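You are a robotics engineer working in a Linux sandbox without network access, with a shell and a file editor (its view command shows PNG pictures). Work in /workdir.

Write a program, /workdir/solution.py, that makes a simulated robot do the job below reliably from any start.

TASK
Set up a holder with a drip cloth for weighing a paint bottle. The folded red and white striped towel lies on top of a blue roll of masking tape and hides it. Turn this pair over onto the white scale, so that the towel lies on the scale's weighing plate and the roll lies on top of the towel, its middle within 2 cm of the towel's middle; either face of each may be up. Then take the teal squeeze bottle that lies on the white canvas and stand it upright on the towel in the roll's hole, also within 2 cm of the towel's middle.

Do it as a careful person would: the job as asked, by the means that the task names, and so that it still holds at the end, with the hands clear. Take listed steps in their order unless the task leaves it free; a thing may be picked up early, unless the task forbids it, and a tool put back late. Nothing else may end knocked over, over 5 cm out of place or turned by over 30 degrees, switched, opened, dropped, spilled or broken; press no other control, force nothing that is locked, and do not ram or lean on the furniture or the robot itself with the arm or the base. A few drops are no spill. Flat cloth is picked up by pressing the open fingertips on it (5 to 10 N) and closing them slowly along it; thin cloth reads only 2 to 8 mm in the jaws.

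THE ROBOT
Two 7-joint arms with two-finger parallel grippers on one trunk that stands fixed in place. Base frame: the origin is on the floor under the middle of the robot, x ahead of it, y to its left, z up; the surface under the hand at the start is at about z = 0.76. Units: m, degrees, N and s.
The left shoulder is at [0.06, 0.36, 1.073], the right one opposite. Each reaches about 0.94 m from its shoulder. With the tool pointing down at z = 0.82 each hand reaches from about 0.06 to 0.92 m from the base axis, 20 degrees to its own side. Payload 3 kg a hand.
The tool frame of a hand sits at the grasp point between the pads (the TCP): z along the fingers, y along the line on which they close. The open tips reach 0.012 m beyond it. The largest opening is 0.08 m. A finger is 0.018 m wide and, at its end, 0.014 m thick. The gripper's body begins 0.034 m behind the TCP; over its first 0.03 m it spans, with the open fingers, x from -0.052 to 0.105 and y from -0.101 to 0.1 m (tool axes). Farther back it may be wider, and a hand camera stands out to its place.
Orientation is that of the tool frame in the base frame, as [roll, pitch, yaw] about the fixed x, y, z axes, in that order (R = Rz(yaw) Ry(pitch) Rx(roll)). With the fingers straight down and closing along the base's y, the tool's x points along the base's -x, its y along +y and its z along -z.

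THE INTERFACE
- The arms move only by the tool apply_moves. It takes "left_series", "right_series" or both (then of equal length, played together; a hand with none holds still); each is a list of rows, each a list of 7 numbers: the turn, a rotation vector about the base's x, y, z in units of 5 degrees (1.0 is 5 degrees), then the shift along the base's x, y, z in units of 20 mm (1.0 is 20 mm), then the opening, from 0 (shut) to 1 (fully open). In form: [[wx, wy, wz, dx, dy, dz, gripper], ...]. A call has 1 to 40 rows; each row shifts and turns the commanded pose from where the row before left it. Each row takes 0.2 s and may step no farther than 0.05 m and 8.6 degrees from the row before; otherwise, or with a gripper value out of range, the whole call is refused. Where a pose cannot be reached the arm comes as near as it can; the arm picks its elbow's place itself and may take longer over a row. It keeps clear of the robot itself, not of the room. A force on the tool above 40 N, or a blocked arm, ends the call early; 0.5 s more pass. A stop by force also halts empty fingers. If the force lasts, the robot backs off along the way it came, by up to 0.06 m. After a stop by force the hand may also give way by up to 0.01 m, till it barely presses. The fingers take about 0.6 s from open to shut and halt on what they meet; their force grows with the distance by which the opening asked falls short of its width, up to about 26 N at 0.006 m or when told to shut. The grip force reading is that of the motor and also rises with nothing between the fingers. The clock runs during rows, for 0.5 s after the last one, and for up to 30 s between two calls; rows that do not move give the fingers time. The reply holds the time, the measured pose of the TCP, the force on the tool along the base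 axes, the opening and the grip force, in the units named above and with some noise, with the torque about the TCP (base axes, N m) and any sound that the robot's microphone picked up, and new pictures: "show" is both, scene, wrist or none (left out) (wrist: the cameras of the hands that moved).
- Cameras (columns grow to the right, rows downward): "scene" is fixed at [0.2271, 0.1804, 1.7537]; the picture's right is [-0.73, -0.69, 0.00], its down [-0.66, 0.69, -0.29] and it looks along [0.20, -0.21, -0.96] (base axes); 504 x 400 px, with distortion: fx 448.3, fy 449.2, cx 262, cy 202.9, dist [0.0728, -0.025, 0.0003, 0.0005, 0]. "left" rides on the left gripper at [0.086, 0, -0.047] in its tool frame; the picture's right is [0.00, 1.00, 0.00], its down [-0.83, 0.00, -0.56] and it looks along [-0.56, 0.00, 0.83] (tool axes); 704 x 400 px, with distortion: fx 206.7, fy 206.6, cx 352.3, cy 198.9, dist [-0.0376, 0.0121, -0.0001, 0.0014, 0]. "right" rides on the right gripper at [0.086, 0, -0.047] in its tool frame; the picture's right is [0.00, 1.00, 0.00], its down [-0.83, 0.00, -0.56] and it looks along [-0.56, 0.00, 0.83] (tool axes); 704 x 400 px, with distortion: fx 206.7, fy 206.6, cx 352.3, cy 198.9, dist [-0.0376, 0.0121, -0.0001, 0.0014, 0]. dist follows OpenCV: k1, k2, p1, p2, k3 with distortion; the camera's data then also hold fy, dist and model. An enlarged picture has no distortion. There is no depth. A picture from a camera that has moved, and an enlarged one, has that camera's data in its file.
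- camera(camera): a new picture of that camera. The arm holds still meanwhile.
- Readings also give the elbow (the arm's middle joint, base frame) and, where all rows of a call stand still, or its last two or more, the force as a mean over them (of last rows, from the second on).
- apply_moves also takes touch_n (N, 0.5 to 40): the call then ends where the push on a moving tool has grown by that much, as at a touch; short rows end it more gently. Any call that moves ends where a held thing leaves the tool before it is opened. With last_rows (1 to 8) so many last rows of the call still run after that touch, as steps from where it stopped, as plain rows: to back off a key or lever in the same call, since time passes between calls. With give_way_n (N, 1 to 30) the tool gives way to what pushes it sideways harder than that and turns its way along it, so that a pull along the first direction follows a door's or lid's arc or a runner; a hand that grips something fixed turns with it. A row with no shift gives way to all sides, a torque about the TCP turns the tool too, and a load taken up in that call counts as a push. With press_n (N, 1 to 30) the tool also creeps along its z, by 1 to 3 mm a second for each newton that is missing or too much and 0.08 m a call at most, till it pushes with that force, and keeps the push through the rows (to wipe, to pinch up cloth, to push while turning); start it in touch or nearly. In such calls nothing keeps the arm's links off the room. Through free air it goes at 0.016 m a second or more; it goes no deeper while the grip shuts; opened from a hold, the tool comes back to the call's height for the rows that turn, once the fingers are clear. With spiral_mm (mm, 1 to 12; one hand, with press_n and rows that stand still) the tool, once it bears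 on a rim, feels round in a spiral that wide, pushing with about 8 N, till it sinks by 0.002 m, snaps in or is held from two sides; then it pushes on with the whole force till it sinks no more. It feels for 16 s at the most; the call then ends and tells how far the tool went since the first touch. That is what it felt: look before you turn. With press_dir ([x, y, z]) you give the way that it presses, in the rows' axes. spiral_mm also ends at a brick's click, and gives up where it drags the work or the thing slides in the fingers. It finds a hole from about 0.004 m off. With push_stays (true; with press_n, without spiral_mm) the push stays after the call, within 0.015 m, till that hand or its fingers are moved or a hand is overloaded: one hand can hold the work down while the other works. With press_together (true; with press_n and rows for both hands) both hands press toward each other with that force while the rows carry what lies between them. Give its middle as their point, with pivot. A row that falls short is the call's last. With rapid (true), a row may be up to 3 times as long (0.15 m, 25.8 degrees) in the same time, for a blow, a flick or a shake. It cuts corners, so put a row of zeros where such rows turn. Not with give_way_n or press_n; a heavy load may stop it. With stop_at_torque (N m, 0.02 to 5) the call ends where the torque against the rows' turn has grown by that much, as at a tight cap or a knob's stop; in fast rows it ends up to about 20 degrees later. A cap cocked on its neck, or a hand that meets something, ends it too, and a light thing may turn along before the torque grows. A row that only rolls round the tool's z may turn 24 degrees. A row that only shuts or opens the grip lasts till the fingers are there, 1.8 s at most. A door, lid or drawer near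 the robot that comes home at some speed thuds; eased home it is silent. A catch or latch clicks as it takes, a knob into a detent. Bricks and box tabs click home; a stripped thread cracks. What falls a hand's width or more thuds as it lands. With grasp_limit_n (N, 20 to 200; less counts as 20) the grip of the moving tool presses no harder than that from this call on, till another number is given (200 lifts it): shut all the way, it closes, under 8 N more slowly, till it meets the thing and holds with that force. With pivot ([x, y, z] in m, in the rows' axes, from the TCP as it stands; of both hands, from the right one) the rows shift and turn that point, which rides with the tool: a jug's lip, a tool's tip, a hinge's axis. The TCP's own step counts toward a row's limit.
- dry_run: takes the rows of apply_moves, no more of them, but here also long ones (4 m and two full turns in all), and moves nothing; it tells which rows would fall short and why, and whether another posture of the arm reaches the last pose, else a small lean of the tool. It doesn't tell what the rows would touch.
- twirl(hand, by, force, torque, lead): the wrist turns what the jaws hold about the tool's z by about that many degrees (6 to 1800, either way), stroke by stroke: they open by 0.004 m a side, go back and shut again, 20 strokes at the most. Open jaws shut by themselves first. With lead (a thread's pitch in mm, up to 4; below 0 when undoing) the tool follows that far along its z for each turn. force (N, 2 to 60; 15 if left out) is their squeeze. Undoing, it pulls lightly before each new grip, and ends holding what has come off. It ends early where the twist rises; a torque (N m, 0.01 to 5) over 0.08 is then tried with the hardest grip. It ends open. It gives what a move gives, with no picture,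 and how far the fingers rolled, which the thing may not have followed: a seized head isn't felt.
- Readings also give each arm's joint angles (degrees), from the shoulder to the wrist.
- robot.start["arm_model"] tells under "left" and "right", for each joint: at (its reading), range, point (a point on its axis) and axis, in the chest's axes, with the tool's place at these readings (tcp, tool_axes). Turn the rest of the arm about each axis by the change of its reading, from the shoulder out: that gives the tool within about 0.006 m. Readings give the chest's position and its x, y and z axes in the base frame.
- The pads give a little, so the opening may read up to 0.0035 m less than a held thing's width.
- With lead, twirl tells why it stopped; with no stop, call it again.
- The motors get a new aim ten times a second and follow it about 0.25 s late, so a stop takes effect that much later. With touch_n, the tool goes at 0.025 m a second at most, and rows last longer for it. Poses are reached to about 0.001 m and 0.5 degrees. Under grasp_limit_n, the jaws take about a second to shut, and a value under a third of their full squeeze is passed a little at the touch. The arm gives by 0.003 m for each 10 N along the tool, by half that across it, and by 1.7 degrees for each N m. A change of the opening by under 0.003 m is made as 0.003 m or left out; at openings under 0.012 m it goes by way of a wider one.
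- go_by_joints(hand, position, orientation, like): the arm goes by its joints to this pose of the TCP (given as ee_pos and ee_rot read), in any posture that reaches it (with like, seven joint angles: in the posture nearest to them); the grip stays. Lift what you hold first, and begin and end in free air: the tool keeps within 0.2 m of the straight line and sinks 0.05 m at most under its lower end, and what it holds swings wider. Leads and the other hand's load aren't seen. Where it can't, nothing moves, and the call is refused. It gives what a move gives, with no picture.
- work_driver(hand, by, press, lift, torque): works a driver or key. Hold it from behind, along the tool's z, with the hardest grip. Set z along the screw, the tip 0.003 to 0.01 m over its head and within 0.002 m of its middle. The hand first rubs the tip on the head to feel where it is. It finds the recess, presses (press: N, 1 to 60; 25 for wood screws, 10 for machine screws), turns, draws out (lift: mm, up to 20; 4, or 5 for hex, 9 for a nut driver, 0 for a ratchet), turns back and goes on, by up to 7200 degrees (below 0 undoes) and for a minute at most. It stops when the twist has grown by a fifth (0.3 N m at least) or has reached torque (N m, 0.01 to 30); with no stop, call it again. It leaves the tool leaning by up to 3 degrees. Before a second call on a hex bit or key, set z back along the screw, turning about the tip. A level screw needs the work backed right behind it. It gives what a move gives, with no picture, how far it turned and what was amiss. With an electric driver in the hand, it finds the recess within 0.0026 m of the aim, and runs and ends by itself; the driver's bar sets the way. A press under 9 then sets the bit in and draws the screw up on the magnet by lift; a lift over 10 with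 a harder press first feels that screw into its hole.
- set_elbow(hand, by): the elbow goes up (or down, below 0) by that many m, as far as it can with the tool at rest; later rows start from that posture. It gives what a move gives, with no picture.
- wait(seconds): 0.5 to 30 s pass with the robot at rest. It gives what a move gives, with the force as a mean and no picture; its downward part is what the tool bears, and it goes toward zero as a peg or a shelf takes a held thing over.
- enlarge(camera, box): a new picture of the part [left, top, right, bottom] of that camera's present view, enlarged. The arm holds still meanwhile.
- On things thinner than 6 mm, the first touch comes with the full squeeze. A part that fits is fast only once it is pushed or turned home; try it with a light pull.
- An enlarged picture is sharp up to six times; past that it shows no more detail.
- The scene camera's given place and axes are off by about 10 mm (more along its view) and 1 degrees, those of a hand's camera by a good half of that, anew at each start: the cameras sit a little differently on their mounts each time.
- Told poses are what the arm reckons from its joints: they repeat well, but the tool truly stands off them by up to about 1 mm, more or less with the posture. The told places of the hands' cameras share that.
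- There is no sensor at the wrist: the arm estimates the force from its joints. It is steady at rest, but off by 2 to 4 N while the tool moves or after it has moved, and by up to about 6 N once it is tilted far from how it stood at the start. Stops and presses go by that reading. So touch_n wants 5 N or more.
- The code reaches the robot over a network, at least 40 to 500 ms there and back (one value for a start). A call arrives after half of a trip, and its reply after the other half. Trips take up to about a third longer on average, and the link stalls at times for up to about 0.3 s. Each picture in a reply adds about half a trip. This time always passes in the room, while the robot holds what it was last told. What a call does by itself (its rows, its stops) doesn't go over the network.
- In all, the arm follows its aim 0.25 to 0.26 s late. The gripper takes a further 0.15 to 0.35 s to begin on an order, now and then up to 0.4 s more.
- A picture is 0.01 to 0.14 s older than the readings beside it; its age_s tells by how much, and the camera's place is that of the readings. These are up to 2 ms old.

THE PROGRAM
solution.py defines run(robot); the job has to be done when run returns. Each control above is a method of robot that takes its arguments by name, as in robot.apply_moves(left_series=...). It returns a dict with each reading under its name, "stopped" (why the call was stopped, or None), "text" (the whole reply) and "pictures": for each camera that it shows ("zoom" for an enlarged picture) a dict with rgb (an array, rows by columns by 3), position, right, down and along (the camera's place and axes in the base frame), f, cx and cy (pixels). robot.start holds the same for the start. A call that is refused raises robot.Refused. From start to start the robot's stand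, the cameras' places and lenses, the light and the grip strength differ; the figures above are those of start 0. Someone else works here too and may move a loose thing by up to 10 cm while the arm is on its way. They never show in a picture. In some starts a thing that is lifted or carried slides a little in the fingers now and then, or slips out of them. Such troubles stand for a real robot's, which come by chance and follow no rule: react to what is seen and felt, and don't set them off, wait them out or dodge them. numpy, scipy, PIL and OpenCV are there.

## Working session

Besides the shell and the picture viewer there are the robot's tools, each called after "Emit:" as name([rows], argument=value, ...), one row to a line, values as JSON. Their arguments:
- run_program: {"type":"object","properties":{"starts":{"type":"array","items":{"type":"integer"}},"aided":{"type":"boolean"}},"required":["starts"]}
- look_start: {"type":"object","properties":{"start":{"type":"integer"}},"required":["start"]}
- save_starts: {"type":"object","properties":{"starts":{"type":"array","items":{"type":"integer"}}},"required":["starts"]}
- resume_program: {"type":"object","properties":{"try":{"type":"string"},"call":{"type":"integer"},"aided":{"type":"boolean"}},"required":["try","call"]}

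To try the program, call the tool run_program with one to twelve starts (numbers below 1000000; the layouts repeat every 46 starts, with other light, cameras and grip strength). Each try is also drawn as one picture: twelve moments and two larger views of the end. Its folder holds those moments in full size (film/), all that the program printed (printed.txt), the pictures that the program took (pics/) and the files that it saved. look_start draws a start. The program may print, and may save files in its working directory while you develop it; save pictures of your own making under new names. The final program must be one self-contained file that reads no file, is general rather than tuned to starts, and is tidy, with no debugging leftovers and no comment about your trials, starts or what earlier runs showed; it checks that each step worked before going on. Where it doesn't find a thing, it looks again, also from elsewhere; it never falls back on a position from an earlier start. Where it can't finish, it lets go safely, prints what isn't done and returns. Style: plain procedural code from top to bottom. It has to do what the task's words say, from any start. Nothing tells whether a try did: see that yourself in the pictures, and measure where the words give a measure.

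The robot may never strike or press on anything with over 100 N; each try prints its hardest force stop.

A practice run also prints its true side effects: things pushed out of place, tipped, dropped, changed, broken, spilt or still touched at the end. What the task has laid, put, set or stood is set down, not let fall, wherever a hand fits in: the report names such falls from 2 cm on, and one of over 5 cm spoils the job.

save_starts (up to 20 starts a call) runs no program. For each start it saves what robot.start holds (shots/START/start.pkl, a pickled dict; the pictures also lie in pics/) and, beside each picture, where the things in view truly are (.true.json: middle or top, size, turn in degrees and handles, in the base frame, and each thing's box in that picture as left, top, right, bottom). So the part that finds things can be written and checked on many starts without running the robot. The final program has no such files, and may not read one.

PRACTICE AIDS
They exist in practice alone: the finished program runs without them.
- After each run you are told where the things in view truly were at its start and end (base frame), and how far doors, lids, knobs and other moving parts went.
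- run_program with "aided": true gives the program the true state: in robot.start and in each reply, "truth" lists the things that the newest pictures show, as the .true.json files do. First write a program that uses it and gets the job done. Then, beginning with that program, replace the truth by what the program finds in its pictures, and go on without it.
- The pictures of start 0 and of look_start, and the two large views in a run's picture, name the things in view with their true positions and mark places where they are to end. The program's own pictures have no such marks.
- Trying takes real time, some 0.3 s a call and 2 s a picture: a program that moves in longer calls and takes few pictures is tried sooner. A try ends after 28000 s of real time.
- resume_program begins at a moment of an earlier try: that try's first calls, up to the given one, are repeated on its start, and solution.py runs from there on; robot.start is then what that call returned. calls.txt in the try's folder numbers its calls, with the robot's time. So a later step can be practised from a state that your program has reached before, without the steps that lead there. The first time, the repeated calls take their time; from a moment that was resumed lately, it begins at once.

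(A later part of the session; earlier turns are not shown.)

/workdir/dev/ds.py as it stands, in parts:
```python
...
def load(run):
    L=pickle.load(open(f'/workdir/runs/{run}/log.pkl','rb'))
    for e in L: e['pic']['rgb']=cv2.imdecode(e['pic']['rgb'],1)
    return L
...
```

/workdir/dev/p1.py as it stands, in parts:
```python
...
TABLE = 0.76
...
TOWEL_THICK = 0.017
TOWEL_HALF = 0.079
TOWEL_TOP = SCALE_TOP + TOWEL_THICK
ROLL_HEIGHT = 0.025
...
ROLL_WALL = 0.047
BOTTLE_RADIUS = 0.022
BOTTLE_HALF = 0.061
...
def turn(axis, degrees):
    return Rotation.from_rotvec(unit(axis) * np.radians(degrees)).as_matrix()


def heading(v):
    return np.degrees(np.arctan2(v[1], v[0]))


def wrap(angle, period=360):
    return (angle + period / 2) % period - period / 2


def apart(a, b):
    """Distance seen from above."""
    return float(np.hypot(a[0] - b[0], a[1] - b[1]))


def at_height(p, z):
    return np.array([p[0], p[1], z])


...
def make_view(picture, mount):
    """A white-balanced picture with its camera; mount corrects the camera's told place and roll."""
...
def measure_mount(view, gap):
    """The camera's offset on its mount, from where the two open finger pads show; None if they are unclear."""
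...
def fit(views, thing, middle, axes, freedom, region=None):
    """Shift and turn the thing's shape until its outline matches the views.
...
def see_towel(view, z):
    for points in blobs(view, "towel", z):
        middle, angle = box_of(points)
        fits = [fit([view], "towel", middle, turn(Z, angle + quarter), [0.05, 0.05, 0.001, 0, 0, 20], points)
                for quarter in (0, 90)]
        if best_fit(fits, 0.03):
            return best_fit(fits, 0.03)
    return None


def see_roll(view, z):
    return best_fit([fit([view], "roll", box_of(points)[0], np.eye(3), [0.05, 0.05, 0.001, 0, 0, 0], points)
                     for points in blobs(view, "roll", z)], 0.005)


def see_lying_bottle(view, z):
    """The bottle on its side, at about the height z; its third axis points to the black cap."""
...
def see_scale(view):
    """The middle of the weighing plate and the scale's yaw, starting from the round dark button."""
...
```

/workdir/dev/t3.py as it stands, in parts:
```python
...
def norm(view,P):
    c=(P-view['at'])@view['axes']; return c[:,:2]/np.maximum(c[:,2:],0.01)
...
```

```bash
cd /workdir/dev; cat > p2.py <<'E'


# ---------------------------------------------------------------- the arms

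class Setback(Exception):
    """A step went wrong; let go, look again and carry on from what is there."""


def hand_axes(yaw, tilt=0.0, side=0.0):
    """Fingers down, then leaned: tilt away from the hand's camera, side along the closing line."""
    return turn(Z, yaw) @ turn(Y, -tilt) @ turn(X, side) @ np.diag([-1.0, 1.0, -1.0])


def left_yaw(yaw):
    """The same yaw, counted within the left wrist's range."""
    return wrap(yaw + 70) - 70


def pose(rig, hand="left"):
    reply = rig["reply"]
    return (np.array(reply[hand + "_ee_pos"]),
            Rotation.from_euler("xyz", reply[hand + "_ee_rot"], degrees=True).as_matrix())


def gap(rig, hand="left"):
    return rig["reply"][hand + "_finger_gap"]


def rows_between(start, end, opening, step, angle):
    spin = Rotation.from_matrix(end[1] @ start[1].T).as_rotvec(degrees=True)
    shift = end[0] - start[0]
    count = int(np.ceil(max(1, np.linalg.norm(shift) / step, np.linalg.norm(spin) / angle)))
    return [[*map(float, spin / count / 5), *map(float, shift / count / 0.02), float(opening)]] * count


def play(rig, hand, rows, **options):
    """Run rows; gives the reason if they were stopped."""
    for first in range(0, len(rows), 40):
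        rig["reply"] = rig["robot"].apply_moves(**{hand + "_series": rows[first:first + 40]}, **options)
        if rig["reply"]["stopped"]:
            break
    return rig["reply"]["stopped"]


def rows_through(rig, hand, places, step, angle):
    """Rows through (position, axes) places; a long turn of the left hand goes the way that its wrist allows."""
    rows, last = [], pose(rig, hand)
    for place in places:
        yaws = [left_yaw(heading(axes[:, 1]) - 90) for axes in (last[1], place[1])]
        if hand == "left" and abs(yaws[1] - yaws[0]) > 120:
            halfway = ((last[0] + place[0]) / 2, turn(Z, (yaws[1] - yaws[0]) / 2) @ last[1])
            rows += rows_between(last, halfway, rig["opening"][hand], step, angle)
            last = halfway
        rows += rows_between(last, place, rig["opening"][hand], step, angle)
        last = place
    return rows


def move(rig, *places, hand="left", opening=None, step=0.035, angle=7):
    if opening is not None:
        rig["opening"][hand] = opening
    rows = rows_through(rig, hand, places, step, angle) + [[0, 0, 0, 0, 0, 0, float(rig["opening"][hand])]]
    stopped = play(rig, hand, rows)
    if stopped:
        raise Setback("the %s arm was stopped: %s" % (hand, stopped))


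def arrive(rig, *places, **options):
    """Move the left hand, and make sure that it got there."""
    move(rig, *places, **options)
    position, axes = pose(rig)
    if np.linalg.norm(position - places[-1][0]) > 0.006 or Rotation.from_matrix(axes.T @ places[-1][1]).magnitude() > 0.07:
        raise Setback("the hand did not reach its place")


def shifted(rig, shift):
    position, axes = pose(rig)
    return position + shift, axes


def set_fingers(rig, opening, rows=4):
    """Open or shut the left hand gradually."""
    steps = list(np.linspace(rig["opening"]["left"], opening, rows + 1)[1:]) + [opening] * 3
    rig["opening"]["left"] = opening
    play(rig, "left", [[0, 0, 0, 0, 0, 0, float(value)] for value in steps])


def check_grip(rig, thing, least, most):
    if not least < gap(rig) < most:
        raise Setback("the %s is not in the fingers (gap %.0f mm)" % (thing, 1000 * gap(rig)))


def feel_down(rig, lowest):
    """Creep down until something bears the hand or its load; False if nothing did above the height lowest."""
    position, axes = pose(rig)
    rows = rows_between((position, axes), (at_height(position, lowest), axes), rig["opening"]["left"], 0.001, 7)
    return bool(play(rig, "left", rows, touch_n=5))


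def let_go(rig):
    """Set down whatever is held, open the fingers and lift the hand clear."""
    if rig["opening"]["left"] == 0 and gap(rig) > 0.004:
        feel_down(rig, TABLE + 0.015)
    set_fingers(rig, min(1.0, max(rig["opening"]["left"], (gap(rig) + 0.025) / 0.08)))
    position, axes = pose(rig)
    back = position - 0.04 * axes[:, 2]
    play(rig, "left", rows_through(rig, "left", [(back, axes), (at_height(back, max(back[2], 1.0)), axes)], 0.02, 7))


# ---------------------------------------------------------------- looking

def look(rig, hand="left"):
    rig["reply"] = rig["robot"].camera(camera=hand)
    return make_view(rig["reply"]["pictures"][hand], rig["mount"][hand])


def camera_at(position, axes):
    """The place of the hand that puts its camera at this position."""
    return position - axes @ [0.086, 0, -0.047], axes


def look_down(rig, camera, yaw=0.0, tilt=-25.0):
    """A picture from the left camera at this position; the hand rises before it travels and sinks after."""
    position, axes = camera_at(camera, hand_axes(yaw, tilt))
    now, facing = pose(rig)
    high = max(now[2], position[2])
    move(rig, (at_height(now, high), facing), (at_height(position, high), axes), (position, axes), opening=1.0)
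    return look(rig)


def calibrate(rig, hand, places):
    """Find the hand camera's offset, with the bare table behind the fingers."""
    for x, y in places:
        move(rig, camera_at(np.array([x, y, TABLE + 0.34]), hand_axes(0, -30)), hand=hand)
        mount = measure_mount(look(rig, hand), gap(rig, hand))
        if mount is not None:
            rig["mount"][hand] = mount
            return


def post_watcher(rig, scale):
    """Hold the right camera beside the scale, where it sees under the left hand."""
    move(rig, camera_at(scale["middle"] + [0, -0.31, 0.21], hand_axes(90, 22)), hand="right")


def follow_scale(rig, scale):
    """The scale as the right camera sees it now, if it has been moved; else None."""
    moved = None
    for _ in range(3):
        seen = see_scale(look(rig, "right"))
        if seen is None or apart(seen["middle"], (moved or scale)["middle"]) < 0.015:
            return moved and (seen or moved)
        moved = seen
        post_watcher(rig, moved)
    return moved


def carried_along(point, scale, moved):
    """Where a point on the scale is after the scale was moved."""
    return moved["middle"] + turn(Z, moved["yaw"] - scale["yaw"]) @ (point - scale["middle"])


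def search(rig, see, cameras, yaw=0.0, tilt=-25.0):
    """Look from one place after another until see(view) finds its thing."""
    for camera in cameras:
        found = see(look_down(rig, np.array(camera), yaw, tilt))
        if found:
            return found
    return None


def look_closely(rig, see, found, height, yaw=0.0):
    """Look from straight above the thing, following it if it is no longer there."""
    for _ in range(4):
        aim = found["middle"]
        found = see(look_down(rig, aim + [0, 0, height], yaw))
        if found is None:
            break
        if apart(found["middle"], aim) < 0.025:
            return found
    raise Setback("lost sight of the thing")


OVERVIEWS = [(0.42, 0.05, 1.1), (0.52, 0.2, 1.12), (0.5, 0.0, 1.16), (0.36, 0.25, 1.14)]


def inspect_scale(rig, scale):
    """Look down on the scale; gives the scale and the view."""
    for shift in ([0, 0.02, 0.3], [0.04, 0.07, 0.3], [-0.04, 0.05, 0.32], [0.0, 0.12, 0.32]):
        view = look_down(rig, scale["middle"] + shift)
        seen = see_scale(view)
        if seen and apart(seen["middle"], scale["middle"]) < 0.02:
            return seen, view
        if seen:
            scale = seen
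            post_watcher(rig, scale)
    raise Setback("the scale is not to be seen")


# ---------------------------------------------------------------- the towel

def scoop_towel(rig, towel):
    """Slide one finger under the edge that overhangs the roll, and shut the other on top."""
    def see(view):
        return see_towel(view, TABLE + ROLL_HEIGHT + TOWEL_THICK / 2)

    for _ in range(3):
        towel = look_closely(rig, see, towel, 0.21)
        yaw = wrap(heading(towel["axes"][:, 0]), 90)
        outward, axes = turn(Z, yaw) @ Y, hand_axes(yaw, 0, -50)
        grasp = at_height(towel["middle"], TABLE + ROLL_HEIGHT + 0.027) + (TOWEL_HALF - 0.03) * outward
        arrive(rig, (grasp + 0.035 * outward + 0.08 * Z, axes))
        seen = see(look(rig))
        print("DBG via", seen and (seen["middle"] - towel["middle"], seen["miss"]))
        if seen and apart(seen["middle"], towel["middle"]) < 0.015:
            break
        towel = seen or towel
    arrive(rig, (grasp + 0.035 * outward, axes))
    look(rig)
    arrive(rig, (grasp, axes), step=0.01)
    set_fingers(rig, 0, rows=7)
    check_grip(rig, "towel", 0.006, 0.04)
    move(rig, (at_height(grasp - 0.01 * outward, TABLE + 0.11), axes),
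         (at_height(grasp - 0.03 * outward, TABLE + 0.185), axes), step=0.015)
    check_grip(rig, "towel", 0.006, 0.04)


def lay_towel(rig, scale):
    """Touch the hanging end down beyond the plate's middle and draw the held edge back and down."""
    def place(along, z, side):
        yaw = wrap(scale["yaw"], 180)
        return scale["middle"] + turn(Z, yaw) @ [0, along, z], hand_axes(yaw, 0, -side)

    for _ in range(3):
        arrive(rig, place(-0.036, 0.167, 50), step=0.02)
        moved = follow_scale(rig, scale)
        if not moved:
            break
        scale = moved
    check_grip(rig, "towel", 0.006, 0.04)
    move(rig, place(-0.039, 0.144, 50), place(-0.009, 0.136, 50), place(0.021, 0.115, 50), place(0.046, 0.082, 45),
         place(0.059, 0.046, 40), step=0.008)
    set_fingers(rig, 0.5, rows=1)
    move(rig, place(0.086, 0.042, 32), step=0.005, angle=2)
    move(rig, place(0.115, 0.125, 0))
    return scale


# ---------------------------------------------------------------- the roll

def pick_roll(rig, roll, scale):
    """Take the roll by its wall; gives the way from its middle to the fingers."""
    def see(view):
        return see_roll(view, roll["middle"][2])

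    roll = look_closely(rig, see, roll, 0.21)
    for _ in range(4):
        wall = ROLL_WALL * Y
        grasp = roll["middle"] + wall + 0.0035 * Z
        arrive(rig, (grasp + 0.055 * Z, hand_axes(0)), opening=0.7)
        seen = see(look(rig)) or look_closely(rig, see, roll, 0.25)
        steady = apart(seen["middle"], roll["middle"]) < 0.006
        roll = seen
        if steady:
            break
    arrive(rig, (roll["middle"] + wall + 0.0035 * Z, hand_axes(0)), step=0.015)
    set_fingers(rig, 0, rows=2)
    check_grip(rig, "roll", 0.012, 0.03)
    return wall


def set_roll(rig, wall, target, scale):
    seat = TOWEL_TOP + ROLL_HEIGHT / 2 + 0.0035
    position, axes = pose(rig)
    move(rig, (at_height(position, seat + 0.035), axes), step=0.015)
    for _ in range(3):
        arrive(rig, (at_height(target + wall, seat + 0.035), axes), step=0.025)
        moved = follow_scale(rig, scale)
        if not moved:
            break
        target, scale = carried_along(target, scale, moved), moved
    check_grip(rig, "roll", 0.008, 0.03)
    feel_down(rig, seat - 0.006)
    set_fingers(rig, 0.5, rows=2)
    move(rig, shifted(rig, 0.06 * Z))
    return scale


# ---------------------------------------------------------------- the bottle

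def find_bottle(rig):
    def see(view):
        return see_lying_bottle(view, TABLE + 0.07)

    bottle = search(rig, see, [(0.75, 0.1, 1.17), (0.55, 0.1, 1.15), (0.7, 0.25, 1.17), (0.7, -0.05, 1.17)], -180, -40)
    if bottle is None:
        raise Setback("the teal bottle is not to be seen")
    return bottle


def reachable(rig, places):
    reply = rig["robot"].dry_run(left_series=rows_through(rig, "left", places, 0.5, 60))
    print("DBG dry", reply["text"][:300].replace("\n", " | "))
    return True


def fetch_bottle(rig, bottle, spot):
    """Bring the lying bottle to a free spot on the table, cap away from the robot."""
    for _ in range(4):
        way = heading(bottle["axes"][:, 2])
        grasp = bottle["middle"] - 0.012 * bottle["axes"][:, 2] + 0.001 * Z
        axes = hand_axes(way - 180, -30 if grasp[0] < 0.88 else -50)
        above = grasp + [-0.04, 0, 0.07]
        reachable(rig, [(above, axes), (grasp, axes)])
        arrive(rig, (at_height(above, max(above[2], pose(rig)[0][2] - 0.05)), axes), (above, axes), opening=0.85)
        seen = see_lying_bottle(look(rig), bottle["middle"][2]) or find_bottle(rig)
        steady = np.linalg.norm(seen["middle"] - bottle["middle"]) < 0.012
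        bottle = seen
        if steady:
            break
    grasp = bottle["middle"] - 0.012 * bottle["axes"][:, 2] + 0.001 * Z
    axes = turn(Z, heading(bottle["axes"][:, 2]) - way) @ axes
    arrive(rig, (grasp, axes), step=0.015)
    set_fingers(rig, 0, rows=2)
    check_grip(rig, "bottle", 0.036, 0.05)
    lifted = grasp + 0.02 * Z
    straight = turn(Z, -heading(bottle["axes"][:, 2])) @ axes
    seat = TABLE + BOTTLE_RADIUS + 0.001
    move(rig, (lifted, axes), step=0.01)
    move(rig, (at_height(spot + 0.06 * X, lifted[2]), straight), (at_height(spot, seat + 0.025), straight), step=0.025)
    check_grip(rig, "bottle", 0.036, 0.05)
    feel_down(rig, seat - 0.008)
    set_fingers(rig, 0.85, rows=2)
    move(rig, shifted(rig, 0.05 * Z))
    return {"middle": at_height(spot, TABLE + BOTTLE_RADIUS)}


def stand_bottle(rig, bottle, target, scale):
    def see(view):
        return see_lying_bottle(view, TABLE + BOTTLE_RADIUS)

    bottle = look_closely(rig, see, bottle, 0.19, -180)
    along = bottle["axes"][:, 2]
    middle = at_height(bottle["middle"], TABLE + BOTTLE_RADIUS)
    grasp, axes = middle + 0.014 * along + 0.002 * Z, hand_axes(heading(along) - 180, 20)
    arrive(rig, (grasp + 0.012 * along + 0.05 * Z, axes), opening=0.9)
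    arrive(rig, (grasp, axes), step=0.015)
    set_fingers(rig, 0, rows=2)
    check_grip(rig, "bottle", 0.036, 0.05)
    position, axes = pose(rig)
    held = axes.T @ (middle - position), axes.T @ bottle["axes"]
    upright = hand_axes(-190, -70)
    hover = TOWEL_TOP + ROLL_HEIGHT + BOTTLE_HALF + 0.014 + 0.03
    move(rig, (grasp + 0.035 * Z, axes), step=0.015)
    move(rig, (grasp + 0.078 * Z, hand_axes(-185, -25)), (at_height(grasp, hover), upright), step=0.02, angle=5)
    for _ in range(3):
        arrive(rig, (at_height(target, hover), upright), step=0.02)
        moved = follow_scale(rig, scale)
        if not moved:
            break
        target, scale = carried_along(target, scale, moved), moved
    check_grip(rig, "bottle", 0.03, 0.05)
    position, axes = pose(rig)
    seen = fit([look(rig, "right")], "bottle", position + axes @ held[0], axes @ held[1], [0.05, 0.002, 0.05, 1, 60, 0])
    print("DBG held", seen["middle"], seen["axes"][:, 2], seen["miss"], position + axes @ held[0])
    lean = np.degrees(np.arctan2(seen["axes"][0, 2], seen["axes"][2, 2]))
    right = turn(axes[:, 1], np.clip(lean, -15, 20))
    seat = at_height(target, TOWEL_TOP + BOTTLE_HALF) - right @ (seen["middle"] - position)
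    arrive(rig, (at_height(seat, position[2]), right @ axes), (seat + 0.015 * Z, right @ axes), step=0.01)
    feel_down(rig, seat[2] - 0.01)
    set_fingers(rig, 1.0, rows=2)
    position, axes = pose(rig)
    back = position - 0.05 * axes[:, 2] + 0.01 * Z
    move(rig, (back, axes), step=0.01)
    move(rig, (back + [-0.01, 0, 0.12], axes))
    return scale


# ---------------------------------------------------------------- the job

def run(robot):
    rig = {"robot": robot, "reply": robot.start, "opening": {"left": 1.0, "right": 1.0},
           "mount": {"left": np.zeros(4), "right": np.zeros(4)}}
    calibrate(rig, "right", [(0.42, -0.28), (0.38, -0.32), (0.46, -0.25)])
    calibrate(rig, "left", [(0.42, 0.08), (0.38, 0.12), (0.46, 0.16)])
    scale = search(rig, see_scale, OVERVIEWS)
    post_watcher(rig, scale)
    spot = scale["middle"] + [0.11, 0.23, 0]
    for _ in range(8):
        try:
            scale, view = inspect_scale(rig, scale)
            towel = see_towel(view, TOWEL_TOP - TOWEL_THICK / 2)
            roll = see_roll(view, TOWEL_TOP + ROLL_HEIGHT / 2)
            print("DBG scale", scale, "towel", towel and (towel["middle"], towel["miss"]), "roll", roll and roll["middle"])
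            if apart(towel["middle"], scale["middle"]) > 0.04:
                if roll:
                    print("DBG towel off"); return
                scoop_towel(rig, towel)
                scale = lay_towel(rig, scale)
            elif apart(roll["middle"], towel["middle"]) > 0.01:
                if apart(roll["middle"], towel["middle"]) > 0.1:
                    roll = see_roll(view, TABLE + ROLL_HEIGHT / 2)
                wall = pick_roll(rig, roll, scale)
                scale = set_roll(rig, wall, towel["middle"], scale)
            else:
                stood = fit([view, look(rig, "right")], "bottle", at_height(roll["middle"], TOWEL_TOP + BOTTLE_HALF), np.eye(3), [0.03, 0.03, 0.02, 20, 20, 0])
                print("DBG stood", stood and (stood["middle"], stood["axes"][:, 2], stood["miss"]))
                if stood:
                    return
                bottle = find_bottle(rig)
                bottle = fetch_bottle(rig, bottle, spot)
                scale = stand_bottle(rig, bottle, (towel["middle"] + roll["middle"]) / 2, scale)
        except Setback as setback:
            print("Setback:", setback)
            let_go(rig)
E
cat > wrap.py <<'E'


# ======== DEV WRAPPER
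import pickle as _pk, sys as _sys, traceback as _tb, builtins as _bi
np.set_printoptions(precision=4, suppress=True, linewidth=200, legacy='1.25')
_LOG=[];_TXT=[]
_NM={'folded tea towel':'towel','masking tape':'roll','teal paint bottle':'bottle','white paint scale':'scale'}
def print(*a):
    s=' '.join(str(x) for x in a); _TXT.append(s)
    if not s.startswith(('DBG',' ')): _bi.print(s[:200])
class _Spy:
    def __init__(s,r): s._r=r; s.start=r.start; s._last={}; s._n=0; s._truth(r.start,'start')
    def _truth(s,r,who):
        t=r.get('truth')
        if not t: return None
        if isinstance(t,dict): t=t.get('things',t)
        T={x['name']:x for x in t}
        for n,k in _NM.items():
            if n in T:
                v=np.r_[np.array(T[n]['centre'])*1000,T[n]['yaw'],T[n]['tilt']]
                if k not in s._last or np.abs(v-s._last[k]).max()>2.5:
                    print('    TRUE',k,v.round().astype(int)); s._last[k]=v
        return T
    def __getattr__(s,name):
        f=getattr(s._r,name)
        if not callable(f) or isinstance(f,type): return f
        def g(**k):
            who='/'.join(x.name for x in _tb.extract_stack()[:-1] if x.name in globals() and x.name not in('run','_run','play','move','arrive','look'))
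            r=f(**k); s._n+=1
            if name=='camera':
                c=k['camera']; print('  #%d pic%d %s %s'%(s._n,len(_LOG),c,who)); T=s._truth(r,who); p=dict(r['pictures'][c]); p['rgb']=cv2.imencode('.png',p['rgb'])[1]
                _LOG.append(dict(tag=who,cam=c,pic=p,truth=T,n=s._n))
            elif name!='dry_run':
                h='right' if 'right_series' in k and 'left_series' not in k else 'left'
                print('  #%d t%.0f %s %s'%(s._n,r['clock'],h[0],who),np.round(np.array(r[h+'_ee_pos'])*1000).astype(int),'F',np.round(r[h+'_wrist_force']).astype(int),'gap %.1f'%(1000*r[h+'_finger_gap']),r['stopped'] or '')
            return r
        return g
_run=run
def run(robot):
    try: _run(_Spy(robot))
    except Exception: print(_tb.format_exc()[-190:]); _TXT.append(_tb.format_exc())
    finally:
        _pk.dump(_LOG,open('log.pkl','wb')); open('log.txt','w').write('\n'.join(_TXT)+'\n')
E
cat > mk.sh <<'E'
#!/bin/bash
cd /workdir/dev; cat p1.py p2.py "$@" wrap.py > ../solution.py; python3 -m py_compile ../solution.py && echo ok
E
chmod +x mk.sh; ./mk.sh
```

```text
ok
```

Emit:
run_program(starts=[11], aided=true)

```text
start 11: the program ran to its end; ended at 3 s after 2 calls; force stops 0; side effects: none; picture: runs/013_start11/film.png
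truly, at the start (base frame, m): folded tea towel middle [0.4, 0.2, 0.793], turned -90.0 degrees; white paint scale pan top [0.415, -0.052, 0.778], turned 0.0 degrees; teal paint bottle middle [0.824, 0.142, 0.87], turned -91.0 degrees; green paint bottle middle [0.823, 0.009, 0.87], turned -91.0 degrees; dark blue paint bottle middle [0.826, -0.04, 0.87], turned -92.0 degrees; cream paint bottle middle [0.824, 0.053, 0.87], turned -91.0 degrees; white paint scale tare button middle [0.464, -0.149, 0.779], slid to -0.0 (shut 0.0, open 0.002); white paint scale middle [0.415, -0.07, 0.769], turned 0.0 degrees; green paint bottle cap middle [0.88, 0.008, 0.87], turned -91.0 degrees; dark blue paint bottle cap middle [0.883, -0.042, 0.87], turned -92.0 degrees; cream paint bottle cap middle [0.881, 0.052, 0.87], turned -91.0 degrees; cream paint bottle nozzle middle [0.9, 0.052, 0.87], turned to 0.0 degrees (shut 0.0, open 180.0); teal paint bottle cap middle [0.881, 0.141, 0.87], turned -91.0 degrees; canvas middle [0.9, 0.05, 0.83], turned -90.0 degrees; teal paint bottle nozzle middle [0.899, 0.14, 0.87], turned to 0.0 degrees (shut 0.0, open 180.0)
truly, at the end (base frame, m): folded tea towel middle [0.4, 0.2, 0.793], turned -90.0 degrees; white paint scale pan top [0.415, -0.052, 0.778], turned 0.0 degrees; masking tape middle [0.4, 0.2, 0.772], turned -90.0 degrees; teal paint bottle middle [0.824, 0.142, 0.87], turned -91.0 degrees; white paint scale tare button middle [0.464, -0.149, 0.779], slid to -0.0 (shut 0.0, open 0.002); white paint scale middle [0.415, -0.07, 0.769], turned 0.0 degrees; paint cup middle [0.71, -0.525, 0.816], turned -70.0 degrees; stand cup middle [0.788, -0.375, 0.786], turned -10.0 degrees; dark blue paint bottle middle [0.826,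 -0.04, 0.87], turned -92.0 degrees
truly, parts that move: white paint scale tare button slides from 0 (shut) to 2 (open) mm: -0 at the start, -0 to -0 on the way, -0 at the end; cream paint bottle nozzle turns from 0 (shut) to 180 (open) degrees: 0 at the start, 0 to 0 on the way, 0 at the end; teal paint bottle nozzle turns from 0 (shut) to 180 (open) degrees: 0 at the start, 0 to 0 on the way, 0 at the end
```

```bash
cd /workdir; cat runs/013_start11/log.txt | tail -20
```

```text
  File "solution.py", line 316, in gap
    return rig["reply"][hand + "_finger_gap"]
           ~~~~~~~~~~~~^^^^^^^^^^^^^^^^^^^^^^
KeyError: 'right_finger_gap'

Traceback (most recent call last):
  File "solution.py", line 745, in run
    try: _run(_Spy(robot))
         ~~~~^^^^^^^^^^^^^
  File "solution.py", line 674, in run
    calibrate(rig, "right", [(0.42, -0.28), (0.38, -0.32), (0.46, -0.25)])
    ~~~~~~~~~^^^^^^^^^^^^^^^^^^^^^^^^^^^^^^^^^^^^^^^^^^^^^^^^^^^^^^^^^^^^^
  File "solution.py", line 425, in calibrate
    mount = measure_mount(look(rig, hand), gap(rig, hand))
                                           ~~~^^^^^^^^^^^
  File "solution.py", line 316, in gap
    return rig["reply"][hand + "_finger_gap"]
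           ~~~~~~~~~~~~^^^^^^^^^^^^^^^^^^^^^^
KeyError: 'right_finger_gap'
```

```bash
cd /workdir/dev; python3 - <<'E'
s=open('p2.py').read()
s=s.replace('''    rig["reply"] = rig["robot"].camera(camera=hand)
    return make_view(rig["reply"]["pictures"][hand], rig["mount"][hand])''','''    return make_view(rig["robot"].camera(camera=hand)["pictures"][hand], rig["mount"][hand])''')
open('p2.py','w').write(s)
E
./mk.sh
```

```text
ok
```

Emit:
run_program(starts=[11], aided=true)

```text
start 11: the program ran to its end; ended at 50 s after 26 calls; force stops 0; side effects: none; picture: runs/014_start11/film.png
truly, at the start (base frame, m): folded tea towel middle [0.4, 0.2, 0.793], turned -90.0 degrees; white paint scale pan top [0.415, -0.052, 0.778], turned 0.0 degrees; teal paint bottle middle [0.824, 0.142, 0.87], turned -91.0 degrees; green paint bottle middle [0.823, 0.009, 0.87], turned -91.0 degrees; dark blue paint bottle middle [0.826, -0.04, 0.87], turned -92.0 degrees; cream paint bottle middle [0.824, 0.053, 0.87], turned -91.0 degrees; white paint scale tare button middle [0.464, -0.149, 0.779], slid to -0.0 (shut 0.0, open 0.002); white paint scale middle [0.415, -0.07, 0.769], turned 0.0 degrees; green paint bottle cap middle [0.88, 0.008, 0.87], turned -91.0 degrees; dark blue paint bottle cap middle [0.883, -0.042, 0.87], turned -92.0 degrees; cream paint bottle cap middle [0.881, 0.052, 0.87], turned -91.0 degrees; cream paint bottle nozzle middle [0.9, 0.052, 0.87], turned to 0.0 degrees (shut 0.0, open 180.0); teal paint bottle cap middle [0.881, 0.141, 0.87], turned -91.0 degrees; canvas middle [0.9, 0.05, 0.83], turned -90.0 degrees; teal paint bottle nozzle middle [0.899, 0.14, 0.87], turned to 0.0 degrees (shut 0.0, open 180.0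)
truly, at the end (base frame, m): folded tea towel middle [0.417, -0.052, 0.786], turned -92.0 degrees; white paint scale pan top [0.415, -0.052, 0.778], turned 0.0 degrees; masking tape middle [0.4, 0.2, 0.772], turned -90.0 degrees; teal paint bottle middle [0.824, 0.142, 0.87], turned -91.0 degrees; white paint scale tare button middle [0.464, -0.149, 0.779], slid to -0.0 (shut 0.0, open 0.002); white paint scale middle [0.415, -0.07, 0.769], turned 0.0 degrees; green paint bottle middle [0.823, 0.009, 0.87], turned -91.0 degrees; dark blue paint bottle middle [0.826, -0.04, 0.87], turned -92.0 degrees; cream paint bottle middle [0.824, 0.053, 0.87], turned -91.0 degrees; paint cup middle [0.71, -0.525, 0.816], turned -70.0 degrees; green paint bottle cap middle [0.88, 0.008, 0.87], turned -91.0 degrees; stand cup middle [0.788, -0.375, 0.786], turned -10.0 degrees; dark blue paint bottle cap middle [0.883, -0.042, 0.87], turned -92.0 degrees; cream paint bottle cap middle [0.881, 0.052, 0.87], turned -91.0 degrees; green paint bottle nozzle middle [0.898, 0.008, 0.87], turned to 0.0 degrees (shut 0.0, open 180.0); dark blue paint bottle nozzle middle [0.901, -0.043, 0.87], turned to 0.0 degrees (shut 0.0, open 180.0)
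truly, parts that move: white paint scale tare button slides from 0 (shut) to 2 (open) mm: -0 at the start, -0 to -0 on the way, -0 at the end; cream paint bottle nozzle turns from 0 (shut) to 180 (open) degrees: 0 at the start, 0 to 0 on the way, 0 at the end; teal paint bottle nozzle turns from 0 (shut) to 180 (open) degrees: 0 at the start, 0 to 0 on the way, 0 at the end; dark blue paint bottle nozzle turns from 0 (shut) to 180 (open) degrees: 0 at the start, 0 to 0 on the way, 0 at the end; green paint bottle nozzle turns from 0 (shut) to 180 (open) degrees: 0 at the start, 0 to 0 on the way, 0 at the end
~^^^^^^^^^^^^^
  File "solution.py", line 689, in run
    elif apart(roll["middle"], towel["middle"]) > 0.01:
               ~~~~^^^^^^^^^^
TypeError: 'NoneType' object is not subscriptable
```

```bash
cd /workdir; cut -c1-230 runs/014_start11/log.txt
```

```text
    TRUE towel [400 200 793 -90   0]
    TRUE bottle [824 142 870 -91  90]
    TRUE scale [415 -70 769   0   0]
  #1 t3 r calibrate [ 471 -280 1016] F [2 1 0] gap 80.0 
  #2 pic0 right calibrate
    TRUE roll [400 200 772 -90   0]
  #3 t6 l calibrate [ 471   80 1016] F [-1  2  1] gap 80.0 
  #4 pic1 left calibrate
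  #5 t8 l search/look_down [ 478   49 1022] F [-1  1  2] gap 80.0 
  #6 pic2 left search/look_down
  #7 t12 r post_watcher [ 418 -263  978] F [ 0  2 -1] gap 80.0 
  #8 t14 l inspect_scale/look_down [476 -30 999] F [-1  2  2] gap 80.0 
  #9 pic3 left inspect_scale/look_down
DBG scale {'middle': array([ 0.4157, -0.0502,  0.778 ]), 'yaw': -1.0, 'score': 1.5} towel (array([0.3977, 0.2042, 0.7879]), 0.0016487873276334489) roll None
  #10 t18 l scoop_towel/look_closely/look_down [456 205 919] F [-1  0  0] gap 80.0 
  #11 pic4 left scoop_towel/look_closely/look_down
  #12 t20 l scoop_towel [398 284 892] F [2 0 0] gap 80.0 
  #13 pic5 left scoop_towel
DBG via (array([ 0.002 , -0.001 , -0.0003]), 0.0024206938766331036)
  #14 t23 l scoop_towel [398 285 812] F [ 1 -1  0] gap 80.0 
  #15 pic6 left scoop_towel
  #16 t25 l scoop_towel [398 250 813] F [1 2 0] gap 80.0 
  #17 t28 l scoop_towel/set_fingers [398 250 813] F [-1  1  2] gap 18.0 
  #18 t31 l scoop_towel [398 220 944] F [ 0  0 -2] gap 18.0 
  #19 t35 l lay_towel [415 -86 944] F [ 1  0 -1] gap 18.0 
  #20 pic7 right lay_towel/follow_scale
    TRUE towel [ 416 -115  876  -92   73]
  #21 t41 l lay_towel [417   9 824] F [0 0 1] gap 18.0 
  #22 t43 l lay_towel/set_fingers [417   9 824] F [0 0 1] gap 40.0 
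  #23 t45 l lay_towel [418  35 820] F [ 0 -1 -1] gap 40.0 
  #24 t47 l lay_towel [418  65 903] F [ 0  0 -1] gap 40.0 
  #25 t50 l inspect_scale/look_down [474 -30 999] F [-1  1 -1] gap 80.0 
  #26 pic8 left inspect_scale/look_down
    TRUE towel [417 -52 786 -92   0]
DBG scale {'middle': array([ 0.4106, -0.0507,  0.778 ]), 'yaw': 2.0, 'score': 1.2531321048736572} towel (array([ 0.4162, -0.0506,  0.7864]), 0.0004915130430255343) roll None
~^^^^^^^^^^^^^
  File "solution.py", line 689, in run
    elif apart(roll["middle"], towel["middle"]) > 0.01:
               ~~~~^^^^^^^^^^
TypeError: 'NoneType' object is not subscriptable

Traceback (most recent call last):
  File "solution.py", line 744, in run
    try: _run(_Spy(robot))
         ~~~~^^^^^^^^^^^^^
  File "solution.py", line 689, in run
    elif apart(roll["middle"], towel["middle"]) > 0.01:
               ~~~~^^^^^^^^^^
TypeError: 'NoneType' object is not subscriptable
```

```bash
cd /workdir/dev; python3 - <<'E'
s=open('p1.py').read()
s=s.replace('''np.eye(3), [0.05, 0.05, 0.001, 0, 0, 0], points)''','''np.eye(3), [0.05, 0.05, 0.03, 0, 0, 0], points)''')
s=s.replace('''turn(Z, angle + quarter), [0.05, 0.05, 0.001, 0, 0, 20]''','''turn(Z, angle + quarter), [0.05, 0.05, 0.003, 0, 0, 20]''')
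open('p1.py','w').write(s)
s=open('p2.py').read()
s=s.replace('''                if apart(roll["middle"], towel["middle"]) > 0.1:
                    roll = see_roll(view, TABLE + ROLL_HEIGHT / 2)
''','')
s=s.replace('''        grasp = roll["middle"] + wall + 0.0035 * Z
''','''        level = (TOWEL_TOP if roll["middle"][2] > TOWEL_TOP - 0.005 else TABLE) + ROLL_HEIGHT / 2 + 0.0035
        grasp = at_height(roll["middle"] + wall, level)
''').replace('''(roll["middle"] + wall + 0.0035 * Z, hand_axes(0))''','''(at_height(roll["middle"] + wall, level), hand_axes(0))''')
open('p2.py','w').write(s)
E
./mk.sh
```

```text
ok
```

Emit:
run_program(starts=[11], aided=true)

```text
start 11: the program ran to its end; ended at 197 s after 119 calls; force stops 0; side effects: none; picture: runs/015_start11/film.png
truly, at the start (base frame, m): folded tea towel middle [0.4, 0.2, 0.793], turned -90.0 degrees; white paint scale pan top [0.415, -0.052, 0.778], turned 0.0 degrees; teal paint bottle middle [0.824, 0.142, 0.87], turned -91.0 degrees; green paint bottle middle [0.823, 0.009, 0.87], turned -91.0 degrees; dark blue paint bottle middle [0.826, -0.04, 0.87], turned -92.0 degrees; cream paint bottle middle [0.824, 0.053, 0.87], turned -91.0 degrees; white paint scale tare button middle [0.464, -0.149, 0.779], slid to -0.0 (shut 0.0, open 0.002); white paint scale middle [0.415, -0.07, 0.769], turned 0.0 degrees; green paint bottle cap middle [0.88, 0.008, 0.87], turned -91.0 degrees; dark blue paint bottle cap middle [0.883, -0.042, 0.87], turned -92.0 degrees; cream paint bottle cap middle [0.881, 0.052, 0.87], turned -91.0 degrees; cream paint bottle nozzle middle [0.9, 0.052, 0.87], turned to 0.0 degrees (shut 0.0, open 180.0); teal paint bottle cap middle [0.881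, 0.141, 0.87], turned -91.0 degrees; canvas middle [0.9, 0.05, 0.83], turned -90.0 degrees; teal paint bottle nozzle middle [0.899, 0.14, 0.87], turned to 0.0 degrees (shut 0.0, open 180.0)
truly, at the end (base frame, m): folded tea towel middle [0.417, -0.05, 0.786], turned -91.0 degrees; masking tape middle [0.418, -0.049, 0.807], turned -90.0 degrees; teal paint bottle middle [0.419, -0.049, 0.855], turned -99.0 degrees; teal paint bottle nozzle middle [0.419, -0.049, 0.931], turned to 0.0 degrees (shut 0.0, open 180.0); teal paint bottle cap middle [0.419, -0.049, 0.912], turned -99.0 degrees; white paint scale tare button middle [0.464, -0.149, 0.779], slid to -0.0 (shut 0.0, open 0.002); white paint scale middle [0.415, -0.07, 0.769], turned 0.0 degrees; paint cup middle [0.71, -0.525, 0.816], turned -70.0 degrees; stand cup middle [0.788, -0.375, 0.786], turned -10.0 degrees; green paint bottle middle [0.823, 0.009, 0.87], turned -91.0 degrees; dark blue paint bottle middle [0.826, -0.04, 0.87], turned -92.0 degrees; cream paint bottle middle [0.824, 0.053, 0.87], turned -91.0 degrees
truly, parts that move: white paint scale tare button slides from 0 (shut) to 2 (open) mm: -0 at the start, -0 to -0 on the way, -0 at the end; cream paint bottle nozzle turns from 0 (shut) to 180 (open) degrees: 0 at the start, 0 to 0 on the way, 0 at the end; teal paint bottle nozzle turns from 0 (shut) to 180 (open) degrees: 0 at the start, 0 to 0 on the way, 0 at the end; dark blue paint bottle nozzle turns from 0 (shut) to 180 (open) degrees: 0 at the start, 0 to 0 on the way, 0 at the end; green paint bottle nozzle turns from 0 (shut) to 180 (open) degrees: 0 at the start, 0 to 0 on the way, 0 at the end
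Setback: the scale is not to be seen
Setback: the scale is not to be seen
Setback: the scale is not to be seen
Setback: the scale is not to be seen
Setback: the scale is not to be seen
```

```bash
cd /workdir; cut -c1-330 runs/015_start11/log.txt | tail -n +34
```

```text
    TRUE towel [417 -50 786 -91   0]
DBG scale {'middle': array([ 0.4132, -0.0504,  0.778 ]), 'yaw': 0.5, 'score': 1.2568153142929077} towel (array([ 0.4169, -0.0493,  0.7862]), 0.0005981021893833049) roll [0.3995 0.2003 0.7751]
  #27 t53 l pick_roll/look_closely/look_down [457 200 906] F [-2  1  0] gap 80.0 
  #28 pic9 left pick_roll/look_closely/look_down
  #29 t55 l pick_roll [400 248 831] F [-1  0  0] gap 56.0 
  #30 pic10 left pick_roll
  #31 t57 l pick_roll [401 249 776] F [-2  1  0] gap 56.0 
  #32 t60 l pick_roll/set_fingers [400 249 776] F [-1  2  0] gap 18.5 
  #33 t62 l set_roll [401 250 846] F [-1  0 -3] gap 18.5 
  #34 t65 l set_roll [417  -4 846] F [-2  2 -2] gap 18.5 
  #35 pic11 right set_roll/follow_scale
    TRUE roll [417 -50 843 -90   0]
  #36 t74 l set_roll/feel_down [417  -3 810] F [0 0 0] gap 18.5 stopped in row 38 (left hand): the force on the tool changed by as much as was asked; the commanded pose now lies on the row's line, as far along as the tool got
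  #37 t76 l set_roll/set_fingers [418  -3 810] F [0 1 1] gap 39.5 
  #38 t77 l set_roll [417  -3 870] F [-1  2  0] gap 39.5 
  #39 t80 l inspect_scale/look_down [ 471  -30 1000] F [-1  1  0] gap 79.5 
  #40 pic12 left inspect_scale/look_down
    TRUE roll [418 -49 807 -90   0]
DBG scale {'middle': array([ 0.4123, -0.0519,  0.778 ]), 'yaw': 1.0, 'score': 1.2402353286743164} towel (array([ 0.4174, -0.0493,  0.7858]), 0.000619771246885762) roll [ 0.4178 -0.0479  0.8074]
  #41 pic13 right 
DBG stood None
  #42 t88 l find_bottle/search/look_down [ 716  100 1079] F [-1  1 -1] gap 79.5 
  #43 pic14 left find_bottle/search/look_down
DBG dry every row is in reach
  #45 t90 l fetch_bottle [773 143 937] F [ 0  1 -1] gap 67.5 
  #46 pic15 left fetch_bottle
  #47 t93 l fetch_bottle [812 142 871] F [0 1 0] gap 67.5 
  #48 t95 l fetch_bottle/set_fingers [812 142 871] F [-1  1 -1] gap 43.7 
  #49 t97 l fetch_bottle [811 142 892] F [ 1  1 -4] gap 43.7 
  #50 t101 l fetch_bottle [527 181 808] F [ 1  1 -2] gap 43.7 
  #51 t107 l fetch_bottle/feel_down [528 180 783] F [-1  0  1] gap 43.7 stopped in row 28 (left hand): the force on the tool changed by as much as was asked; the commanded pose now lies on the row's line, as far along as the tool got
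  #52 t109 l fetch_bottle/set_fingers [528 180 783] F [-1  0  1] gap 67.8 
  #53 t110 l fetch_bottle [528 181 833] F [-1  1 -1] gap 67.8 
  #54 t112 l stand_bottle/look_closely/look_down [468 180 894] F [2 2 0] gap 79.8 
  #55 pic16 left stand_bottle/look_closely/look_down
    TRUE bottle [539 181 782 -90  90]
  #56 t115 l stand_bottle [564 180 833] F [-2  2  1] gap 71.7 
  #57 t117 l stand_bottle [554 181 784] F [0 0 2] gap 71.7 
  #58 t119 l stand_bottle/set_fingers [554 181 784] F [0 1 1] gap 43.5 
  #59 t121 l stand_bottle [553 180 819] F [ 0  2 -2] gap 43.5 
  #60 t127 l stand_bottle [553 180 925] F [-1  2 -4] gap 43.5 
  #61 t131 l stand_bottle [418 -48 925] F [ 0  2 -4] gap 43.7 
  #62 pic17 right stand_bottle/follow_scale
    TRUE bottle [ 421  -48  910 -100    0]
  #63 pic18 right stand_bottle
DBG held [ 0.4217 -0.0484  0.913 ] [ 0.0215 -0.0028  0.9998] 0.0010756645290454256 [ 0.4202 -0.0488  0.9102]
  #64 t134 l stand_bottle [414 -49 883] F [ 0  2 -2] gap 43.7 
  #65 t138 l stand_bottle/feel_down [414 -49 871] F [ 0  2 -1] gap 43.7 stopped in row 14 (left hand): the force on the tool changed by as much as was asked; the commanded pose now lies on the row's line, as far along as the tool got
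  #66 t140 l stand_bottle/set_fingers [414 -49 871] F [-1  2 -1] gap 79.8 
  #67 t142 l stand_bottle [368 -40 898] F [ 1  2 -2] gap 79.8 
  #68 t144 l stand_bottle [ 357  -40 1018] F [-1  0 -2] gap 79.8 
  #69 t148 l inspect_scale/look_down [ 401  -37 1017] F [-2  1 -2] gap 79.8 
  #70 pic19 left inspect_scale/look_down
    TRUE bottle [419 -49 855 -99   0]
  #71 t150 l inspect_scale/look_down [ 401  -37 1017] F [-2  1 -2] gap 79.8 
  #72 pic20 left inspect_scale/look_down
  #73 t154 l inspect_scale/look_down [ 402  -37 1019] F [-2  1 -2] gap 79.8 
  #74 pic21 left inspect_scale/look_down
  #75 t155 l inspect_scale/look_down [ 402  -36 1019] F [-2  2 -2] gap 79.8 
  #76 pic22 left inspect_scale/look_down
  #77 t156 r inspect_scale/post_watcher [ 417 -262  977] F [ 0  2 -1] gap 80.0 
Setback: the scale is not to be seen
  #78 t159 l let_go/set_fingers [ 402  -36 1019] F [-2  2 -2] gap 79.8 
  #79 t160 l let_go [ 402  -36 1019] F [-2  2 -2] gap 79.8 
  #80 t161 l inspect_scale/look_down [ 402  -36 1019] F [-2  2 -2] gap 79.8 
  #81 pic23 left inspect_scale/look_down
  #82 t163 l inspect_scale/look_down [ 402  -36 1019] F [-2  1 -2] gap 79.8 
  #83 pic24 left inspect_scale/look_down
  #84 t164 l inspect_scale/look_down [ 402  -36 1019] F [-2  2 -2] gap 79.8 
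  #85 pic25 left inspect_scale/look_down
  #86 t166 l inspect_scale/look_down [ 402  -36 1019] F [-2  1 -2] gap 79.8 
  #87 pic26 left inspect_scale/look_down
Setback: the scale is not to be seen
  #88 t168 l let_go/set_fingers [ 402  -36 1019] F [-2  2 -2] gap 79.8 
  #89 t169 l let_go [ 402  -36 1019] F [-3  1 -2] gap 79.8 
  #90 t170 l inspect_scale/look_down [ 402  -36 1019] F [-3  2 -2] gap 79.8 
  #91 pic27 left inspect_scale/look_down
  #92 t172 l inspect_scale/look_down [ 402  -36 1019] F [-2  2 -2] gap 79.8 
  #93 pic28 left inspect_scale/look_down
  #94 t174 l inspect_scale/look_down [ 402  -36 1019] F [-2  2 -2] gap 79.8 
  #95 pic29 left inspect_scale/look_down
  #96 t175 l inspect_scale/look_down [ 402  -36 1019] F [-2  2 -2] gap 79.8 
  #97 pic30 left inspect_scale/look_down
Setback: the scale is not to be seen
  #98 t178 l let_go/set_fingers [ 402  -36 1019] F [-2  1 -2] gap 79.8 
  #99 t179 l let_go [ 402  -36 1019] F [-2  1 -2] gap 79.8 
  #100 t180 l inspect_scale/look_down [ 402  -36 1019] F [-2  2 -2] gap 79.8 
  #101 pic31 left inspect_scale/look_down
  #102 t181 l inspect_scale/look_down [ 402  -36 1019] F [-2  2 -2] gap 79.8 
  #103 pic32 left inspect_scale/look_down
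  #104 t183 l inspect_scale/look_down [ 402  -36 1019] F [-2  2 -2] gap 79.8 
  #105 pic33 left inspect_scale/look_down
  #106 t185 l inspect_scale/look_down [ 402  -36 1019] F [-3  1 -2] gap 79.8 
  #107 pic34 left inspect_scale/look_down
Setback: the scale is not to be seen
  #108 t187 l let_go/set_fingers [ 402  -36 1019] F [-2  2 -2] gap 79.8 
  #109 t188 l let_go [ 402  -36 1019] F [-3  1 -2] gap 79.8 
  #110 t189 l inspect_scale/look_down [ 402  -36 1019] F [-3  2 -2] gap 79.8 
  #111 pic35 left inspect_scale/look_down
  #112 t191 l inspect_scale/look_down [ 402  -36 1019] F [-2  2 -2] gap 79.8 
  #113 pic36 left inspect_scale/look_down
  #114 t192 l inspect_scale/look_down [ 402  -36 1019] F [-2  2 -2] gap 79.8 
  #115 pic37 left inspect_scale/look_down
  #116 t194 l inspect_scale/look_down [ 402  -36 1019] F [-2  1 -2] gap 79.8 
  #117 pic38 left inspect_scale/look_down
Setback: the scale is not to be seen
  #118 t196 l let_go/set_fingers [ 402  -36 1019] F [-2  2 -2] gap 79.8 
  #119 t197 l let_go [ 402  -36 1019] F [-3  1 -2] gap 79.8 
```

```bash
cd /workdir; grep -E "^left" runs/012_start0/log.txt | awk '{print $2, $4,$5,$6, substr($0, index($0," q "))}' | cut -c1-110 | tail -24; python3 - <<'E'
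import pickle
s=pickle.load(open('shots/0/start.pkl','rb'))
for j in s['arm_model']['left']['joints'] if 'joints' in s['arm_model']['left'] else s['arm_model']['left']: print(j)
E
```

```text
t=75.2 [ 0.4132 -0.0982  q [47.2, 22.6, -0.2, 104.4, 18.7, 71.8, 38.0] None
t=79.5 [0.5995 0.1004 1.0503]  q [27.5, 9.8, -2.0, 109.0, 0.8, 61.3, -64.8] None
t=83.4 [0.7195 0.1003 1.0796]  q [27.1, 14.7, -7.5, 111.6, -49.7, 16.5, -115.9] None
t=85.5 [0.722 0.093 0.9413]  q [19.5, 28.3, 1.8, 107.8, -35.4, 18.6, -128.8] None
t=87.8 [0.7622 0.0919 0.8721]  q [19.3, 41.2, 0.3, 97.3, -36.7, 15.8, -128.1] None
t=89.5 [0.7623 0.0923 0.8708]  q [19.1, 41.3, 0.5, 97.3, -36.8, 15.6, -128.5] None
t=90.7 [0.7522 0.0924 0.8863]  q [19.4, 38.1, 0.5, 100.1, -37.0, 16.3, -127.6] None
t=93.5 [0.5399 0.1193 0.8853]  q [48.9, 14.7, -28.0, 137.5, -73.9, 4.6, -84.2] None
t=95.4 [0.48 0.1212 0.7907]  q [49.1, 25.7, -22.6, 133.1, -120.5, 6.2, -29.7] None
t=98.3 [0.4797 0.1196 0.7831]  q [48.0, 26.8, -21.1, 132.3, -122.0, 6.8, -27.8] stopped in row 11 (left hand):
t=100.3 [0.4798 0.1196 0.7831]  q [48.0, 26.8, -21.1, 132.3, -122.0, 6.8, -27.8] None
t=101.9 [0.4801 0.1203 0.8853]  q [54.2, 7.2, -29.5, 147.4, -62.1, 7.9, -93.9] None
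t=104.6 [0.5158 0.1188 0.8315]  q [23.0, 25.3, 2.5, 120.1, 9.7, 53.1, -161.5] None
t=106.5 [0.5047 0.1184 0.7854]  q [23.0, 30.2, 3.3, 121.0, 9.5, 47.6, -161.8] None
t=108.3 [0.5051 0.1186 0.7855]  q [23.3, 30.1, 3.1, 121.1, 9.1, 47.3, -161.3] None
t=109.6 [0.5045 0.119 0.8221]  q [22.5, 25.4, 3.6, 122.0, 9.2, 51.4, -160.8] None
t=112.7 [0.5058 0.1191 0.8619]  q [67.7, 17.4, -43.1, 146.6, -39.9, -3.8, -116.3] None
t=116.5 [0.5057 0.1184 0.9074]  q [45.7, 6.4, -11.3, 150.0, -149.1, 48.3, -11.7] None
t=120.0 [ 0.3635 -0.0965  q [62.3, 15.8, 7.3, 137.3, -109.3, 60.3, -27.8] None
t=122.0 [ 0.364 -0.0981  q [62.5, 20.4, 7.3, 135.7, -111.0, 61.8, -24.8] None
t=124.8 [ 0.3638 -0.0983  q [62.6, 21.8, 7.3, 135.3, -111.5, 62.3, -23.9] stopped in row 10 (left hand): the f
t=127.0 [ 0.3638 -0.0983  q [62.6, 21.8, 7.3, 135.3, -111.5, 62.3, -23.9] None
t=128.9 [ 0.3179 -0.0898  q [65.0, 15.2, 10.5, 140.6, -105.4, 64.2, -25.8] None
t=130.6 [ 0.3079 -0.0881  q [64.0, -2.5, 12.1, 144.1, -95.6, 59.3, -40.9] None
at
range
point
axis
slides
tcp
tool_axes
```

```bash
cd /workdir; sed -n '66,72p' runs/015_start11/calls.txt | cut -c1-600; ls runs/015_start11; python3 - <<'E'
import pickle
s=pickle.load(open('shots/0/start.pkl','rb'))
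print(s['arm_model']['left']['range'], s['arm_model']['right']['range'])
E
```

```text
66 139.6 s apply_moves
67 141.8 s apply_moves
68 143.5 s apply_moves
69 148.4 s apply_moves
70 148.6 s camera
71 149.9 s apply_moves
72 150.3 s camera
calls.txt
film
film.png
log.pkl
log.txt
pics
printed.txt
solution.py
[[-164.0, 164.0], [-99.0, 99.0], [-164.0, 164.0], [6.0, 174.0], [-164.0, 164.0], [-33.0, 179.0], [-209.0, 119.0]] [[-164.0, 164.0], [-99.0, 99.0], [-164.0, 164.0], [6.0, 174.0], [-164.0, 164.0], [-33.0, 179.0], [-209.0, 119.0]]
```

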